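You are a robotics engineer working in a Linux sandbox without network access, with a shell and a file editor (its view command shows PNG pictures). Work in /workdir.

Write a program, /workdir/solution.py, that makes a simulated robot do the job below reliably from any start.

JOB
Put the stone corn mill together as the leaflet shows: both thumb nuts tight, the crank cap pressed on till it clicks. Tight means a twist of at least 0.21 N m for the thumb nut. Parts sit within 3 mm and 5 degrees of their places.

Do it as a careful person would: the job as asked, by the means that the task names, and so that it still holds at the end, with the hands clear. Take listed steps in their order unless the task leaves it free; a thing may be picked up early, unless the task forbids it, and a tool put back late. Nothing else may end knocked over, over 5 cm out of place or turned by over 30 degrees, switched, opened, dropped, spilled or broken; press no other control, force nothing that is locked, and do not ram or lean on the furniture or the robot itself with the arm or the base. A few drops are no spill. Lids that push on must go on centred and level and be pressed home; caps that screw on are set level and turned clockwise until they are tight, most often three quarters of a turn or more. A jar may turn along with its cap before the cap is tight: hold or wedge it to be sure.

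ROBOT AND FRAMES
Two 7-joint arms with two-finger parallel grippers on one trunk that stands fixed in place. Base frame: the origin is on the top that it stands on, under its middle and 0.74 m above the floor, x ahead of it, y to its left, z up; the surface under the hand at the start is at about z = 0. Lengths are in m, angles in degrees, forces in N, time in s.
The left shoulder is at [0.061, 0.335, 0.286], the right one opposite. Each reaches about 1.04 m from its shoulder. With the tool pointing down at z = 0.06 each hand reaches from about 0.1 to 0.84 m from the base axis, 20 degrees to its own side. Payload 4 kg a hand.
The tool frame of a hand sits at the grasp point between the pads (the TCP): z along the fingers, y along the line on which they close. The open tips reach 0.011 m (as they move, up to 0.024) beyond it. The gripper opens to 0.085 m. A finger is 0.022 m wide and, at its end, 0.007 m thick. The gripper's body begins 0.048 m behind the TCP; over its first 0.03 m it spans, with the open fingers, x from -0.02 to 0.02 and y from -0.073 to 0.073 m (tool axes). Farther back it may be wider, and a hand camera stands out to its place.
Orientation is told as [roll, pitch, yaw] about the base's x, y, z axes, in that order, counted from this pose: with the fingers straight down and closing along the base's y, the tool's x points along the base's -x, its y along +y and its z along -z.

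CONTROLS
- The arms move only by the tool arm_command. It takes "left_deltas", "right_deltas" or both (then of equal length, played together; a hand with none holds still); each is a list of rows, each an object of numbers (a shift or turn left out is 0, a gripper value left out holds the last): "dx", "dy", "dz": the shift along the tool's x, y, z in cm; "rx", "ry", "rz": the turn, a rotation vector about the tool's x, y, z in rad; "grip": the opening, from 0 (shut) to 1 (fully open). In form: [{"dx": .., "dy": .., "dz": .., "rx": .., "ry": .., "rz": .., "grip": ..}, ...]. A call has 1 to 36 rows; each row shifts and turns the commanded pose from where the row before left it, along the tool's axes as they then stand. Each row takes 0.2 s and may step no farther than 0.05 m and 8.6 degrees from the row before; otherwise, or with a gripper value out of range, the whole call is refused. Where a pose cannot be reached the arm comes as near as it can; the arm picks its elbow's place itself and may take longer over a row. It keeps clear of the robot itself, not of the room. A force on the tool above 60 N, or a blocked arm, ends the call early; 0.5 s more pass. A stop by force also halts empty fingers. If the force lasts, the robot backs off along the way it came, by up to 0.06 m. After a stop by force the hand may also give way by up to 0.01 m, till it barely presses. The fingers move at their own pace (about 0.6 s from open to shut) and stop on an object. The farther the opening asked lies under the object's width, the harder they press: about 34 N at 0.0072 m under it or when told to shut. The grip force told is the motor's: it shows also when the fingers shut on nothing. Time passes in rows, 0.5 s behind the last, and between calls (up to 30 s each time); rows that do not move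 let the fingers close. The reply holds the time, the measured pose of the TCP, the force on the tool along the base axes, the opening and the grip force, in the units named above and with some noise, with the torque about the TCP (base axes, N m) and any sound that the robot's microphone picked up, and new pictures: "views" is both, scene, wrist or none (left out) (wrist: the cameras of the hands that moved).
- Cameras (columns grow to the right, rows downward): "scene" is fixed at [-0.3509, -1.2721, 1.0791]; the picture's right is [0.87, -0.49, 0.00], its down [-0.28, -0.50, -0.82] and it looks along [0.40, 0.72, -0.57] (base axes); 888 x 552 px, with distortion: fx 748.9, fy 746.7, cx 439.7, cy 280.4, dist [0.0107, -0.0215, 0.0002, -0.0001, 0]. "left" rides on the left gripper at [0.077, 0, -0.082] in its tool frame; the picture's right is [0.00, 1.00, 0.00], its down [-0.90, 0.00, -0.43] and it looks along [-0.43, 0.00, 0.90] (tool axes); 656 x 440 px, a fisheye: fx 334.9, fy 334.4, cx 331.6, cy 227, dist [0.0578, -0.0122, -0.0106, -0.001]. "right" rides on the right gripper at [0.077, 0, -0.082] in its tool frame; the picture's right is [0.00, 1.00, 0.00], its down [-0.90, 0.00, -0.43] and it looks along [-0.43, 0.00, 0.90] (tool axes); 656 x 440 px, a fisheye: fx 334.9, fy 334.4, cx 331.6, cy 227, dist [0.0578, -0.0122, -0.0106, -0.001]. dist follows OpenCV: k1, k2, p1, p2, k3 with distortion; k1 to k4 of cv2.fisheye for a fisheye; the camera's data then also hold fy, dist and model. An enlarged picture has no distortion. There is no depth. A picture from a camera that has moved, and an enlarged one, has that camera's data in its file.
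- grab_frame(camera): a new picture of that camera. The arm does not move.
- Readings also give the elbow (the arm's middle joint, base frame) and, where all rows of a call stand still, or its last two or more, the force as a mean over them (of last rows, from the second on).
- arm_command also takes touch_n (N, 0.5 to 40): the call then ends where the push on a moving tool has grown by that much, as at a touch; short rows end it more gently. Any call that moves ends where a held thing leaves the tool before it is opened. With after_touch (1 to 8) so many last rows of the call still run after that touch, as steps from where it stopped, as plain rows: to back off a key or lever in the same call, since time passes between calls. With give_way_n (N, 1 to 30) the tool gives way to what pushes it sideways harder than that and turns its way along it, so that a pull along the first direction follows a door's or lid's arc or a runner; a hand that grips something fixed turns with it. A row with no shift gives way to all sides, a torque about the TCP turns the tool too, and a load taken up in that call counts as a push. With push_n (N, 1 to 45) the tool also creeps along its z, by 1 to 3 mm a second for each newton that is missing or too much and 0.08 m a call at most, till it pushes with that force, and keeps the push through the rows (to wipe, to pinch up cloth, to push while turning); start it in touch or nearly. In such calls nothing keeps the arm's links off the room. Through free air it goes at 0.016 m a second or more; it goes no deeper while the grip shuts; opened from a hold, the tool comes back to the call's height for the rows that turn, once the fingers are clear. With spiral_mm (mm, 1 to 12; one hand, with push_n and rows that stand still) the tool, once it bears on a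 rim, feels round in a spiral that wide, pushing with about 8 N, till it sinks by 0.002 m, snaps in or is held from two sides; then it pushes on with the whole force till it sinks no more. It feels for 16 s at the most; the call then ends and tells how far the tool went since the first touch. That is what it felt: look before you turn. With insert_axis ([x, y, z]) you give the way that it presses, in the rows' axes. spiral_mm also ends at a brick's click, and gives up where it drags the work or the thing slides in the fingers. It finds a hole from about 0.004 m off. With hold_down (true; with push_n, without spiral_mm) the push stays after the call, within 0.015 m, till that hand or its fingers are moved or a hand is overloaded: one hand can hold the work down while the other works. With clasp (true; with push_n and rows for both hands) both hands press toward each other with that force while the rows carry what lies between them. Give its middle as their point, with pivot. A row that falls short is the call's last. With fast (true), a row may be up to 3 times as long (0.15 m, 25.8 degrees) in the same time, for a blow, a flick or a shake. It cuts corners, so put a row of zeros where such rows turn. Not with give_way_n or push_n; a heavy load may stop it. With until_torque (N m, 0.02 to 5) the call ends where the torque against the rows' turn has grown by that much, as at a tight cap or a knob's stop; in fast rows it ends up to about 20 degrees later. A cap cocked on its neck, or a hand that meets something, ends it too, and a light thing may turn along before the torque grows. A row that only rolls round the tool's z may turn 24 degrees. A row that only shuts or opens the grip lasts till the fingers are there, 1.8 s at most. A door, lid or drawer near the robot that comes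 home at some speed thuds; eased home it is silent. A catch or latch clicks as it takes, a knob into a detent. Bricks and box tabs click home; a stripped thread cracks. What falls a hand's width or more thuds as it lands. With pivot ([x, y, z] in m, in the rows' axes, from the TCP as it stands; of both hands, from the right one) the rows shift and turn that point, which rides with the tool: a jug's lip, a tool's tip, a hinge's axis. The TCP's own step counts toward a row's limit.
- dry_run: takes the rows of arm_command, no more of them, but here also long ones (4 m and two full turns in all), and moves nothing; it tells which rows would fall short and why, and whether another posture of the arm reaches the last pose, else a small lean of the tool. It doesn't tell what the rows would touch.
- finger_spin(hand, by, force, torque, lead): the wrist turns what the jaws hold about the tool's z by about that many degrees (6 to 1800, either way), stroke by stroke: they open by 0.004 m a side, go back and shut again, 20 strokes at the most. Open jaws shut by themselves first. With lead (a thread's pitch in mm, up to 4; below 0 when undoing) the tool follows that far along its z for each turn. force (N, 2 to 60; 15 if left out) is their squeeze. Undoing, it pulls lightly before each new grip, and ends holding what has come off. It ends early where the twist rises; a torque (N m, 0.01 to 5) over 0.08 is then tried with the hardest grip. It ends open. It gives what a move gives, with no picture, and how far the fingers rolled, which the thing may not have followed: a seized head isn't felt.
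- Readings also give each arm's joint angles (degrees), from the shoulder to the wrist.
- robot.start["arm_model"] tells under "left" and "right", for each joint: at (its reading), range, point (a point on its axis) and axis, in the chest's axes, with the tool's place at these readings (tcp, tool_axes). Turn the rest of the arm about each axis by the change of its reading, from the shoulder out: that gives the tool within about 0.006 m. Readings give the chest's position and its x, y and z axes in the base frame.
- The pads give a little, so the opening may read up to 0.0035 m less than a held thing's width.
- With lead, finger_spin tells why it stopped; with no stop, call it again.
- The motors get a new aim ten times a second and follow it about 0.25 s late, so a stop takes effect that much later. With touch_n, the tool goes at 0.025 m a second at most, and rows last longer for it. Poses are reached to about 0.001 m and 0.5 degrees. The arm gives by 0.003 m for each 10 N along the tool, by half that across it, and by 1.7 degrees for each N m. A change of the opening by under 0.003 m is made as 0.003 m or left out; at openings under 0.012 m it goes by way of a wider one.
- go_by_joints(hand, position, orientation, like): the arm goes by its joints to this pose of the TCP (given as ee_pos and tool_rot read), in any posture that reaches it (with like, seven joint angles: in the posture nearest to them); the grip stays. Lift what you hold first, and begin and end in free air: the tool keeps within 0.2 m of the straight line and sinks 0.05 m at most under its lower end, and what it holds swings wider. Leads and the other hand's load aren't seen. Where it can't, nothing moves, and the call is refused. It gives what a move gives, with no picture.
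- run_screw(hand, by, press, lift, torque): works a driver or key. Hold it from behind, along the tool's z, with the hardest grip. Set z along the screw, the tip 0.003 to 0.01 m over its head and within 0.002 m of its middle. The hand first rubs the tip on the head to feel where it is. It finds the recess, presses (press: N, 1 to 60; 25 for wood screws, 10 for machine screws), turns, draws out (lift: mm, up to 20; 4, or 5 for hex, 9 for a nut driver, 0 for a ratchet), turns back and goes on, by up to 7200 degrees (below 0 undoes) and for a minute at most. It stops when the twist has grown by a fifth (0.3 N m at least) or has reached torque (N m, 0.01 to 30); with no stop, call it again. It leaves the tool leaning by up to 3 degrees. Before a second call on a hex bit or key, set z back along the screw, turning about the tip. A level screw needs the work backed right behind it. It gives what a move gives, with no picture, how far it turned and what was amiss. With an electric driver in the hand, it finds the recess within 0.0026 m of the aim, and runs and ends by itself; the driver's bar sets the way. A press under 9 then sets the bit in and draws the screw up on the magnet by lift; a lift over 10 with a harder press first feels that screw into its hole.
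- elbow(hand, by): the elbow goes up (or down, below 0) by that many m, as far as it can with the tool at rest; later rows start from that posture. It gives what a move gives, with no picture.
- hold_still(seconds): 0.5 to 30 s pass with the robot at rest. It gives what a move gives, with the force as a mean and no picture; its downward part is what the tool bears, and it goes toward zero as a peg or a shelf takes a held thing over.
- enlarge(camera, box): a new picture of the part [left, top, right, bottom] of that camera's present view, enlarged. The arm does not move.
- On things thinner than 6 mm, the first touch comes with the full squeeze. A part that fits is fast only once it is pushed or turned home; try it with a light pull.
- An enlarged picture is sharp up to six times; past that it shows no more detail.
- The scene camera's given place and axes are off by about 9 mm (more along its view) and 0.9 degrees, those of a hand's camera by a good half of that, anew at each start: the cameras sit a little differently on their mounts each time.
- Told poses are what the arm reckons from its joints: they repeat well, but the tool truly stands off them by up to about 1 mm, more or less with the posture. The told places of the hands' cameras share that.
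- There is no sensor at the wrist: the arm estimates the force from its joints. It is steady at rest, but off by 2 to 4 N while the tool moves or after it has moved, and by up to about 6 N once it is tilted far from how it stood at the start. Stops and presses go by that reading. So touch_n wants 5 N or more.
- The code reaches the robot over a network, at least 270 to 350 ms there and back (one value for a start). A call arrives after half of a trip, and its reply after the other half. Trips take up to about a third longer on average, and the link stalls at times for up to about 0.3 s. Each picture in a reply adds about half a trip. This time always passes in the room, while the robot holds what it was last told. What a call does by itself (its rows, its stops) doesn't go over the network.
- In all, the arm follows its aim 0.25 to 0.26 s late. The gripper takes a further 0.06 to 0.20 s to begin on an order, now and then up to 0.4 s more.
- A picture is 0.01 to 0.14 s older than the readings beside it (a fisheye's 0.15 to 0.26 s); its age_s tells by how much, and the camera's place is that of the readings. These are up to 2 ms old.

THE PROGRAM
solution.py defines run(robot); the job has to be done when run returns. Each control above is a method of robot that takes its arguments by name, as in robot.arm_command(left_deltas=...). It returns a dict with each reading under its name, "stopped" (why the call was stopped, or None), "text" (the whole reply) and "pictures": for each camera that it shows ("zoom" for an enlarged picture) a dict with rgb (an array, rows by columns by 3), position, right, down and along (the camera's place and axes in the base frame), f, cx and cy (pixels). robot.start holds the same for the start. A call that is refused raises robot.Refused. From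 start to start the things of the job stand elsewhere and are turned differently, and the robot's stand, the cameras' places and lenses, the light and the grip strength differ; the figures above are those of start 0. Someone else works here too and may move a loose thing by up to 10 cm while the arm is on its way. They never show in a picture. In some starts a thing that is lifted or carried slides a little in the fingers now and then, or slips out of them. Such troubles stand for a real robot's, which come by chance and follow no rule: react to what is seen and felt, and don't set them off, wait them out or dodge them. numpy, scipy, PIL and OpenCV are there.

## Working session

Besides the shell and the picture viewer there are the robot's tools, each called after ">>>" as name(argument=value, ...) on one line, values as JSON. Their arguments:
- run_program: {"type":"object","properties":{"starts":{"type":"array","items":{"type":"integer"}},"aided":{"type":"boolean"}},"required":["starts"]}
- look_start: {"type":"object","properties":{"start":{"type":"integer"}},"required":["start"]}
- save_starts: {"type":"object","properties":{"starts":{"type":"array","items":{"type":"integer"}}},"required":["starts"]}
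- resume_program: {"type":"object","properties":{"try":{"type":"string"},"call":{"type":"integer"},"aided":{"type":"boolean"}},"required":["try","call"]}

Start 0 reads:
clock: 0.0
left_ee_pos: [0.4431, 0.1231, 0.2819]
left_tool_rot: [-0.1, 0.0, 0.0]
left_ft_force: [0.0, 0.0, 0.0]
left_moment: [0.0, 0.0, 0.0]
left_width: 0.0851
left_grip_force: 0.1
left_joint angles: [8.1, 21.3, -28.6, 87.7, 10.4, 73.6, 141.9]
left_elbow: [0.2092, 0.3152, 0.679]
right_ee_pos: [0.4795, -0.2557, 0.2829]
right_tool_rot: [0.0, 0.0, 0.0]
right_ft_force: [0.0, 0.0, 0.0]
right_moment: [0.0, 0.0, 0.0]
right_width: 0.0851
right_grip_force: 0.0
right_joint angles: [-32.5, 33.1, -70.0, 88.6, 31.4, 80.4, 140.1]
right_elbow: [0.245, -0.459, 0.6421]
chest position: [-0.0001, -0.0001, 0.2859]
chest axes: [[1.0, 0.0004, 0.0], [-0.0004, 1.0, 0.0], [0.0, 0.0, 1.0]]
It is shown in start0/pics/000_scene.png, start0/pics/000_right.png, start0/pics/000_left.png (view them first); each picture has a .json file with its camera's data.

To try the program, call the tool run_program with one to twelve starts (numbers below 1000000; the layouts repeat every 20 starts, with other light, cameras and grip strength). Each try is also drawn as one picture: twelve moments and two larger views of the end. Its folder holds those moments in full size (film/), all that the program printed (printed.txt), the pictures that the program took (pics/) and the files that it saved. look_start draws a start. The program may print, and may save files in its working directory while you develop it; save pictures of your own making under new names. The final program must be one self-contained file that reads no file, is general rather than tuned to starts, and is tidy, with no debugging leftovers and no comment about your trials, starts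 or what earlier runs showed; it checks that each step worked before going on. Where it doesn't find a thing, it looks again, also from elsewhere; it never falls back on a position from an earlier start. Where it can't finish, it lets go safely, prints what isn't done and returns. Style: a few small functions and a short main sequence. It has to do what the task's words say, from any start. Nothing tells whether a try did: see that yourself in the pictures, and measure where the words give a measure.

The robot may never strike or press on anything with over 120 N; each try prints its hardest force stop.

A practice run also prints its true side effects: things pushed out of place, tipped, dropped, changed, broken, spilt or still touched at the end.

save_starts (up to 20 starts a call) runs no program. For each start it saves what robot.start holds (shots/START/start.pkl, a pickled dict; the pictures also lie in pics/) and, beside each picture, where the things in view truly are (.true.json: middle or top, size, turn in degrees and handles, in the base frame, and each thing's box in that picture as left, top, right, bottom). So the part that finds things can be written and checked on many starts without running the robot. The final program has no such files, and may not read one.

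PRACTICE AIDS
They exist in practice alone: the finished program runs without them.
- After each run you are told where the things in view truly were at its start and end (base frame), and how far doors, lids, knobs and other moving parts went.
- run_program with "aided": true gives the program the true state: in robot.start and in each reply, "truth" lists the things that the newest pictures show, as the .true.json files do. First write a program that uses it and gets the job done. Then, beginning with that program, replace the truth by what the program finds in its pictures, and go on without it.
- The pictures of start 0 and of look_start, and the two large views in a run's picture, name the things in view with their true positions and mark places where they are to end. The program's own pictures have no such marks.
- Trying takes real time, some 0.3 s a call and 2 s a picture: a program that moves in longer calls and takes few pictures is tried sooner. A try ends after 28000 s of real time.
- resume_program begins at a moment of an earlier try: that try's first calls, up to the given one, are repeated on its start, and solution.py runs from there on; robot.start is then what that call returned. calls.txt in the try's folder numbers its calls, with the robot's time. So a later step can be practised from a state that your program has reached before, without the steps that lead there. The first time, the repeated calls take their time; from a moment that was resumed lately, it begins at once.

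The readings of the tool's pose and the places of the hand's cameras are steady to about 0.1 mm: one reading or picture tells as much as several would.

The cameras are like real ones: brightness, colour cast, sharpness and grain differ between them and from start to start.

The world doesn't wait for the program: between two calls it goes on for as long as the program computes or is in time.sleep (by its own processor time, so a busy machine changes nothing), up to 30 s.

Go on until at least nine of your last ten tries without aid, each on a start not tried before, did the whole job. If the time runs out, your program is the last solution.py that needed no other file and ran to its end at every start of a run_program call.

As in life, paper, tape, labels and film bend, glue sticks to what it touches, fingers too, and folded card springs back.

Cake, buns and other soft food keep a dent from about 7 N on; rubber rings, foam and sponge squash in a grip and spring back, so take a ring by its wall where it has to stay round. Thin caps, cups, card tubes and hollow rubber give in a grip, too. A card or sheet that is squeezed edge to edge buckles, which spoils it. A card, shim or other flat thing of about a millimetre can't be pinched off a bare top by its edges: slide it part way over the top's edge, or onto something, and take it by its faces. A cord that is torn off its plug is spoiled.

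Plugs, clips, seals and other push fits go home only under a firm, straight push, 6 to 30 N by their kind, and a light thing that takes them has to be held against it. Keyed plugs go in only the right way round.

```bash
cd /workdir; ls -laR . | head -50; for f in start0/pics/*.json; do echo $f; cat $f; echo; done; nproc; python3 -V
```

```text
.:
total 16
drwxr-xr-x  4 agent agent 4096 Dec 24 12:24 .
drwxr-xr-x 22 root  root  4096 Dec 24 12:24 ..
drwxr-xr-x  2 agent agent 4096 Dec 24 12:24 pics
drwxr-xr-x  3 agent agent 4096 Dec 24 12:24 start0

./pics:
total 8
drwxr-xr-x 2 agent agent 4096 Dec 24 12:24 .
drwxr-xr-x 4 agent agent 4096 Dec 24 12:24 ..

./start0:
total 12
drwxr-xr-x 3 agent agent 4096 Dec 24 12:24 .
drwxr-xr-x 4 agent agent 4096 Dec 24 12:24 ..
drwxr-xr-x 2 agent agent 4096 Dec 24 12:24 pics

./start0/pics:
total 1432
drwxr-xr-x 2 agent agent   4096 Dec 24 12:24 .
drwxr-xr-x 3 agent agent   4096 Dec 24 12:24 ..
-rw-r--r-- 1 agent agent    273 Jan  1  1970 000_left.json
-rw-r--r-- 1 agent agent 470176 Jan  1  1970 000_left.png
-rw-r--r-- 1 agent agent    268 Jan  1  1970 000_right.json
-rw-r--r-- 1 agent agent 386500 Jan  1  1970 000_right.png
-rw-r--r-- 1 agent agent    278 Jan  1  1970 000_scene.json
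-rw-r--r-- 1 agent agent 585135 Jan  1  1970 000_scene.png
start0/pics/000_left.json
{"position": [0.3653, 0.1233, 0.3641], "right": [-0.0011, 1.0, -0.001], "down": [0.9032, 0.0015, 0.4291], "along": [0.4291, -0.0004, -0.9032], "f": 334.9, "cx": 331.6, "cy": 227.0, "fy": 334.4, "dist": [0.0578, -0.0122, -0.0106, -0.001], "model": "fisheye", "age_s": 0.177}
start0/pics/000_right.json
{"position": [0.403, -0.2562, 0.3643], "right": [-0.0, 1.0, 0.0003], "down": [0.903, -0.0001, 0.4295], "along": [0.4295, 0.0003, -0.903], "f": 334.9, "cx": 331.6, "cy": 227.0, "fy": 334.4, "dist": [0.0578, -0.0122, -0.0106, -0.001], "model": "fisheye", "age_s": 0.243}
start0/pics/000_scene.json
{"position": [-0.3509, -1.2721, 1.0791], "right": [0.8726, -0.4885, 0.0], "down": [-0.2793, -0.499, -0.8204], "along": [0.4007, 0.7158, -0.5719], "f": 748.9, "cx": 439.7, "cy": 280.4, "fy": 746.7, "dist": [0.0107, -0.0215, 0.0002, -0.0001, 0], "model": "radial", "age_s": 0.112}
2
Python 3.13.15
```

View /workdir/start0/pics/000_scene.png

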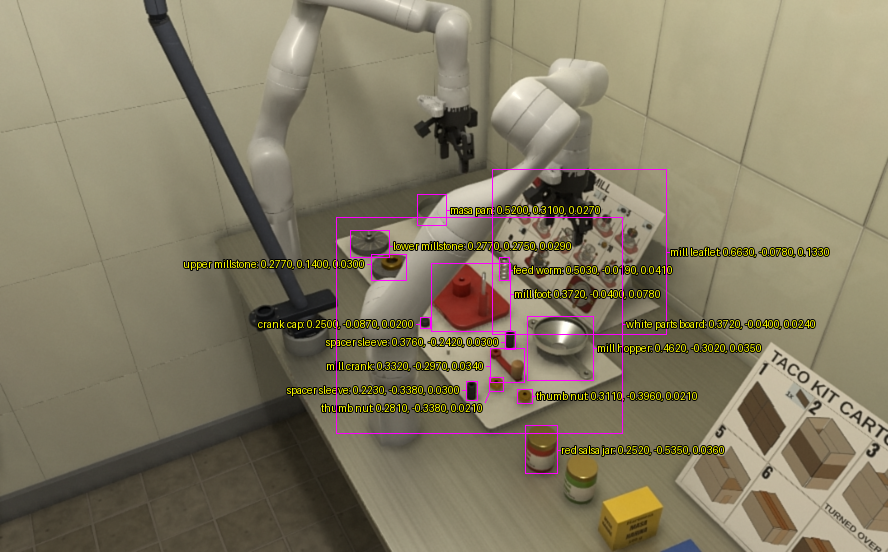

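View /workdir/start0/pics/000_right.png

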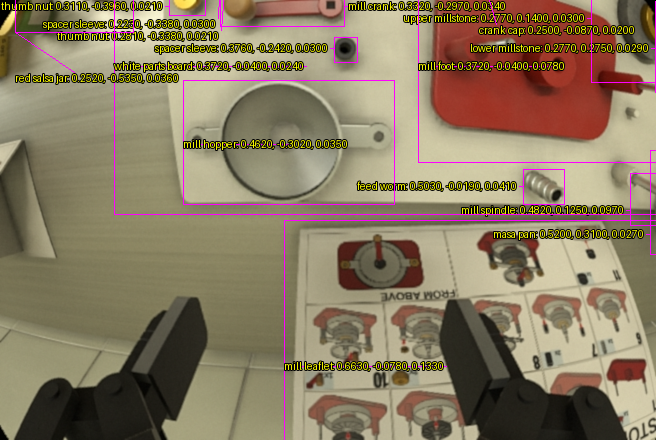

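View /workdir/start0/pics/000_left.png

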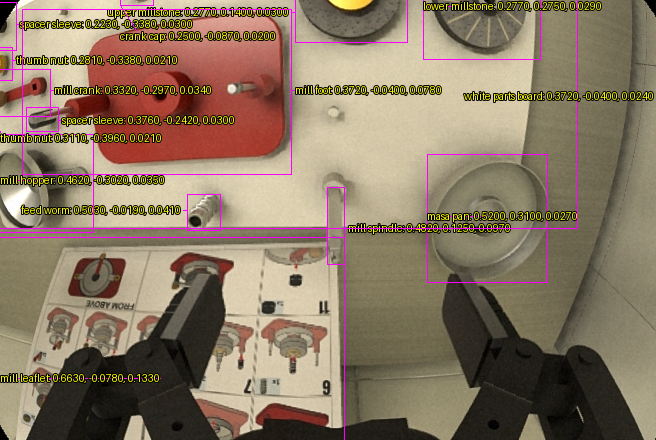

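>>> save_starts(starts=[0,1,2,3,4,5,6,7,8,9,10,11,12,13,14,15,16,17,18,19])

```text
shots/0: start.pkl, pics/000_scene.true.json, pics/000_right.true.json, pics/000_left.true.json
shots/1: start.pkl, pics/000_scene.true.json, pics/000_right.true.json, pics/000_left.true.json
shots/2: start.pkl, pics/000_scene.true.json, pics/000_right.true.json, pics/000_left.true.json
shots/3: start.pkl, pics/000_scene.true.json, pics/000_right.true.json, pics/000_left.true.json
shots/4: start.pkl, pics/000_scene.true.json, pics/000_right.true.json, pics/000_left.true.json
shots/5: start.pkl, pics/000_scene.true.json, pics/000_right.true.json, pics/000_left.true.json
shots/6: start.pkl, pics/000_scene.true.json, pics/000_right.true.json, pics/000_left.true.json
shots/7: start.pkl, pics/000_scene.true.json, pics/000_right.true.json, pics/000_left.true.json
shots/8: start.pkl, pics/000_scene.true.json, pics/000_right.true.json, pics/000_left.true.json
shots/9: start.pkl, pics/000_scene.true.json, pics/000_right.true.json, pics/000_left.true.json
shots/10: start.pkl, pics/000_scene.true.json, pics/000_right.true.json, pics/000_left.true.json
shots/11: start.pkl, pics/000_scene.true.json, pics/000_right.true.json, pics/000_left.true.json
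shots/12: start.pkl, pics/000_scene.true.json, pics/000_right.true.json, pics/000_left.true.json
shots/13: start.pkl, pics/000_scene.true.json, pics/000_right.true.json, pics/000_left.true.json
shots/14: start.pkl, pics/000_scene.true.json, pics/000_right.true.json, pics/000_left.true.json
shots/15: start.pkl, pics/000_scene.true.json, pics/000_right.true.json, pics/000_left.true.json
shots/16: start.pkl, pics/000_scene.true.json, pics/000_right.true.json, pics/000_left.true.json
shots/17: start.pkl, pics/000_scene.true.json, pics/000_right.true.json, pics/000_left.true.json
shots/18: start.pkl, pics/000_scene.true.json, pics/000_right.true.json, pics/000_left.true.json
shots/19: start.pkl, pics/000_scene.true.json, pics/000_right.true.json, pics/000_left.true.json
```

```bash
cd /workdir; ls -R shots/0; cat shots/0/pics/000_scene.true.json; echo; cat shots/0/pics/000_left.true.json; python3 -c "
import pickle
d=pickle.load(open('shots/0/start.pkl','rb'))
for k,v in d.items():
    if k=='pictures':
        for c,p in v.items(): print(c,{a:(b if a!='rgb' else b.shape) for a,b in p.items()})
    else: print(k,':',v)
"
```

```text
shots/0:
pics
start.pkl

shots/0/pics:
000_left.json
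000_left.png
000_left.true.json
000_right.json
000_right.png
000_right.true.json
000_scene.json
000_scene.png
000_scene.true.json
{"time_s": 0.0, "things": [{"name": "masa pan", "centre": [0.52, 0.31, 0.027], "size": [0.152, 0.152, 0.03], "yaw": -158.0, "tilt": 0, "foot_top_z": [0.012, 0.042], "box": [417, 194, 446, 225]}, {"name": "mill spindle", "centre": [0.482, 0.125, 0.097], "size": [0.012, 0.012, 0.169], "yaw": -90.0, "tilt": 0, "foot_top_z": [0.012, 0.181]}, {"name": "lower millstone", "centre": [0.277, 0.275, 0.029], "size": [0.1, 0.1, 0.034], "yaw": -90.0, "tilt": 0, "foot_top_z": [0.012, 0.046], "box": [350, 230, 389, 257]}, {"name": "upper millstone", "centre": [0.277, 0.14, 0.03], "size": [0.1, 0.1, 0.035], "yaw": -90.0, "tilt": 0, "foot_top_z": [0.012, 0.047], "box": [371, 254, 406, 280]}, {"name": "feed worm", "centre": [0.503, -0.019, 0.041], "size": [0.023, 0.023, 0.058], "yaw": 131.0, "tilt": 0, "foot_top_z": [0.012, 0.07], "box": [499, 257, 509, 280]}, {"name": "spacer sleeve", "centre": [0.376, -0.242, 0.03], "size": [0.02, 0.02, 0.036], "yaw": -102.0, "tilt": 0, "foot_top_z": [0.012, 0.048], "box": [505, 331, 515, 349]}, {"name": "spacer sleeve", "centre": [0.223, -0.338, 0.03], "size": [0.02, 0.02, 0.036], "yaw": 103.0, "tilt": 0, "foot_top_z": [0.012, 0.048], "box": [466, 381, 477, 400]}, {"name": "mill hopper", "centre": [0.462, -0.302, 0.035], "size": [0.22, 0.116, 0.046], "yaw": -90.0, "tilt": 0, "foot_top_z": [0.012, 0.058], "box": [527, 316, 593, 380]}, {"name": "mill crank", "centre": [0.332, -0.297, 0.034], "size": [0.106, 0.026, 0.044], "yaw": -90.0, "tilt": 0, "foot_top_z": [0.012, 0.056], "box": [490, 348, 524, 382]}, {"name": "thumb nut", "centre": [0.281, -0.338, 0.021], "size": [0.028, 0.027, 0.017], "yaw": 169.0, "tilt": 0, "foot_top_z":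 [0.012, 0.029], "box": [489, 377, 503, 391]}, {"name": "thumb nut", "centre": [0.311, -0.396, 0.021], "size": [0.028, 0.027, 0.017], "yaw": 57.0, "tilt": 0, "foot_top_z": [0.012, 0.029], "box": [517, 389, 532, 403]}, {"name": "crank cap", "centre": [0.25, -0.087, 0.02], "size": [0.022, 0.022, 0.016], "yaw": -166.0, "tilt": 0, "foot_top_z": [0.012, 0.028], "box": [420, 317, 430, 328]}, {"name": "mill foot", "centre": [0.372, -0.04, 0.078], "size": [0.23, 0.15, 0.132], "yaw": -90.0, "tilt": 0, "foot_top_z": [0.012, 0.144], "box": [431, 263, 510, 331]}, {"name": "mill leaflet", "centre": [0.663, -0.078, 0.133], "size": [0.42, 0.193, 0.265], "yaw": -88.0, "tilt": 0, "foot_top_z": [0.0, 0.265], "box": [492, 169, 666, 334]}, {"name": "white parts board", "centre": [0.372, -0.04, 0.024], "size": [0.78, 0.33, 0.047], "yaw": -90.0, "tilt": 0, "foot_top_z": [0.0, 0.047], "box": [336, 217, 622, 433]}, {"name": "red salsa jar", "centre": [0.252, -0.535, 0.036], "size": [0.054, 0.054, 0.072], "yaw": -100.0, "tilt": 0, "foot_top_z": [0.0, 0.072], "box": [525, 425, 557, 473]}]}
{"time_s": 0.0, "things": [{"name": "masa pan", "centre": [0.52, 0.31, 0.027], "size": [0.152, 0.152, 0.03], "yaw": -158.0, "tilt": 0, "foot_top_z": [0.012, 0.042], "box": [427, 154, 547, 282]}, {"name": "mill spindle", "centre": [0.482, 0.125, 0.097], "size": [0.012, 0.012, 0.169], "yaw": -90.0, "tilt": 0, "foot_top_z": [0.012, 0.181], "box": [327, 187, 344, 264]}, {"name": "lower millstone", "centre": [0.277, 0.275, 0.029], "size": [0.1, 0.1, 0.034], "yaw": -90.0, "tilt": 0, "foot_top_z": [0.012, 0.046], "box": [423, -54, 540, 59]}, {"name": "upper millstone", "centre": [0.277, 0.14, 0.03], "size": [0.1, 0.1, 0.035], "yaw": -90.0, "tilt": 0, "foot_top_z": [0.012, 0.047], "box": [295, -59, 407, 42]}, {"name":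 "feed worm", "centre": [0.503, -0.019, 0.041], "size": [0.023, 0.023, 0.058], "yaw": 131.0, "tilt": 0, "foot_top_z": [0.012, 0.07], "box": [187, 194, 220, 230]}, {"name": "spacer sleeve", "centre": [0.376, -0.242, 0.03], "size": [0.02, 0.02, 0.036], "yaw": -102.0, "tilt": 0, "foot_top_z": [0.012, 0.048], "box": [26, 107, 58, 131]}, {"name": "spacer sleeve", "centre": [0.223, -0.338, 0.03], "size": [0.02, 0.02, 0.036], "yaw": 103.0, "tilt": 0, "foot_top_z": [0.012, 0.048], "box": [-25, 2, 16, 50]}, {"name": "mill hopper", "centre": [0.462, -0.302, 0.035], "size": [0.22, 0.116, 0.046], "yaw": -90.0, "tilt": 0, "foot_top_z": [0.012, 0.058], "box": [-11, 134, 93, 232]}, {"name": "mill crank", "centre": [0.332, -0.297, 0.034], "size": [0.106, 0.026, 0.044], "yaw": -90.0, "tilt": 0, "foot_top_z": [0.012, 0.056], "box": [-21, 69, 50, 116]}, {"name": "thumb nut", "centre": [0.281, -0.338, 0.021], "size": [0.028, 0.027, 0.017], "yaw": 169.0, "tilt": 0, "foot_top_z": [0.012, 0.029], "box": [-13, 47, 12, 80]}, {"name": "thumb nut", "centre": [0.311, -0.396, 0.021], "size": [0.028, 0.027, 0.017], "yaw": 57.0, "tilt": 0, "foot_top_z": [0.012, 0.029], "box": [-29, 78, -8, 107]}, {"name": "crank cap", "centre": [0.25, -0.087, 0.02], "size": [0.022, 0.022, 0.016], "yaw": -166.0, "tilt": 0, "foot_top_z": [0.012, 0.028], "box": [120, -25, 153, 5]}, {"name": "mill foot", "centre": [0.372, -0.04, 0.078], "size": [0.23, 0.15, 0.132], "yaw": -90.0, "tilt": 0, "foot_top_z": [0.012, 0.144], "box": [22, 9, 291, 174]}, {"name": "mill leaflet", "centre": [0.663, -0.078, 0.133], "size": [0.42, 0.193, 0.265], "yaw": -88.0, "tilt": 0, "foot_top_z": [0.0, 0.265], "box": [-23, 237, 344, 517]}, {"name": "white parts board", "centre": [0.372, -0.04, 0.024], "size": [0.78, 0.33, 0.047], "yaw": -90.0, "tilt":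 0, "foot_top_z": [0.0, 0.047], "box": [-58, -41, 577, 228]}, {"name": "red salsa jar", "centre": [0.252, -0.535, 0.036], "size": [0.054, 0.054, 0.072], "yaw": -100.0, "tilt": 0, "foot_top_z": [0.0, 0.072]}]}stopped : None
text : clock: 0.0
left_ee_pos: [0.4431, 0.1231, 0.2819]
left_tool_rot: [-0.1, 0.0, 0.0]
left_ft_force: [0.0, 0.0, 0.0]
left_moment: [0.0, 0.0, 0.0]
left_width: 0.0851
left_grip_force: 0.1
left_joint angles: [8.1, 21.3, -28.6, 87.7, 10.4, 73.6, 141.9]
left_elbow: [0.2092, 0.3152, 0.679]
right_ee_pos: [0.4795, -0.2557, 0.2829]
right_tool_rot: [0.0, 0.0, 0.0]
right_ft_force: [0.0, 0.0, 0.0]
right_moment: [0.0, 0.0, 0.0]
right_width: 0.0851
right_grip_force: 0.0
right_joint angles: [-32.5, 33.1, -70.0, 88.6, 31.4, 80.4, 140.1]
right_elbow: [0.245, -0.459, 0.6421]
chest position: [-0.0001, -0.0001, 0.2859]
chest axes: [[1.0, 0.0004, 0.0], [-0.0004, 1.0, 0.0], [0.0, 0.0, 1.0]]
clock : 0.0
left_ee_pos : [0.4431, 0.1231, 0.2819]
left_tool_rot : [-0.1, 0.0, 0.0]
left_ft_force : [0.0, 0.0, 0.0]
left_moment : [0.0, 0.0, 0.0]
left_width : 0.0851
left_grip_force : 0.1
left_joint angles : [8.1, 21.3, -28.6, 87.7, 10.4, 73.6, 141.9]
left_elbow : [0.2092, 0.3152, 0.679]
right_ee_pos : [0.4795, -0.2557, 0.2829]
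right_tool_rot : [0.0, 0.0, 0.0]
right_ft_force : [0.0, 0.0, 0.0]
right_moment : [0.0, 0.0, 0.0]
right_width : 0.0851
right_grip_force : 0.0
right_joint angles : [-32.5, 33.1, -70.0, 88.6, 31.4, 80.4, 140.1]
right_elbow : [0.245, -0.459, 0.6421]
chest position : [-0.0001, -0.0001, 0.2859]
chest axes : [[1.0, 0.0004, 0.0], [-0.0004, 1.0, 0.0], [0.0, 0.0, 1.0]]
scene {'position': array([-0.3509, -1.2721,  1.0791]), 'right': array([ 0.8726, -0.4885,  0.    ]), 'down': array([-0.2793, -0.499 , -0.8204]), 'along': array([ 0.4007,  0.7158, -0.5719]), 'f': 748.9, 'cx': 439.7, 'cy': 280.4, 'fy': 746.7, 'dist': array([ 0.0107, -0.0215,  0.0002, -0.0001,  0.    ]), 'model': 'radial', 'age_s': 0.112, 'rgb': (552, 888, 3)}
right {'position': array([ 0.403 , -0.2562,  0.3643]), 'right': array([-0.e+00,  1.e+00,  3.e-04]), 'down': array([ 9.030e-01, -1.000e-04,  4.295e-01]), 'along': array([ 4.295e-01,  3.000e-04, -9.030e-01]), 'f': 334.9, 'cx': 331.6, 'cy': 227.0, 'fy': 334.4, 'dist': array([ 0.0578, -0.0122, -0.0106, -0.001 ]), 'model': 'fisheye', 'age_s': 0.243, 'rgb': (440, 656, 3)}
left {'position': array([0.3653, 0.1233, 0.3641]), 'right': array([-0.0011,  1.    , -0.001 ]), 'down': array([0.9032, 0.0015, 0.4291]), 'along': array([ 4.291e-01, -4.000e-04, -9.032e-01]), 'f': 334.9, 'cx': 331.6, 'cy': 227.0, 'fy': 334.4, 'dist': array([ 0.0578, -0.0122, -0.0106, -0.001 ]), 'model': 'fisheye', 'age_s': 0.177, 'rgb': (440, 656, 3)}
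arm_model : {'left': {'at': [8.13, 21.34, -28.65, 87.69, 10.43, 73.61, 141.92], 'range': [[-175.0, 175.0], [-126.0, 126.0], [-175.0, 175.0], [2.0, 145.0], [-175.0, 175.0], [-117.0, 117.0], [-175.0, 175.0]], 'point': [[0.06, 0.33, -0.1283], [0.0608, 0.3353, 0.0], [0.1374, 0.3308, 0.196], [0.2096, 0.3148, 0.3931], [0.3634, 0.1863, 0.3355], [0.4433, 0.1235, 0.3057], [0.4432, 0.1232, 0.1382]], 'axis': [[0.0, 0.0, -1.0], [0.1415, 0.9899, 0.0], [0.3602, -0.0515, 0.9315], [0.5663, 0.8056, -0.1744], [0.7553, -0.5919, -0.2816], [0.6167, 0.7872, -0.0007], [0.0001, -0.001, -1.0]], 'slides': [False, False, False, False, False, False, False], 'tcp': [0.4432, 0.1231, -0.0038], 'tool_axes': [[-1.0, -0.0001, -0.0001], [-0.0001, 1.0, -0.001], [0.0001, -0.001, -1.0]]}, 'right': {'at': [-32.53, 33.12, -70.0, 88.62, 31.38, 80.38, 140.15], 'range': [[-175.0, 175.0], [-126.0, 126.0], [-175.0, 175.0], [2.0, 145.0], [-175.0, 175.0], [-117.0, 117.0], [-175.0, 175.0]], 'point': [[0.06, -0.33, -0.1283], [0.0571, -0.3345, 0.0], [0.1506, -0.4017, 0.1762], [0.2444, -0.459, 0.3557], [0.3993, -0.323, 0.3242], [0.4795, -0.256, 0.3066], [0.4794, -0.2558, 0.1391]], 'axis': [[0.0, 0.0, 1.0], [0.5378, 0.8431, 0.0], [-0.4607, 0.2939, -0.8375], [-0.4796, 0.7116, 0.5135], [-0.7577, -0.631, 0.1667], [-0.6399, 0.7684, 0.0], [-0.0004, -0.0003, 1.0]], 'slides': [False, False, False, False, False, False, False], 'tcp': [0.4795, -0.2558, -0.0029], 'tool_axes': [[-1.0, 0.0011, -0.0004], [0.0011, 1.0, 0.0003], [0.0004, 0.0003, -1.0]]}}
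```

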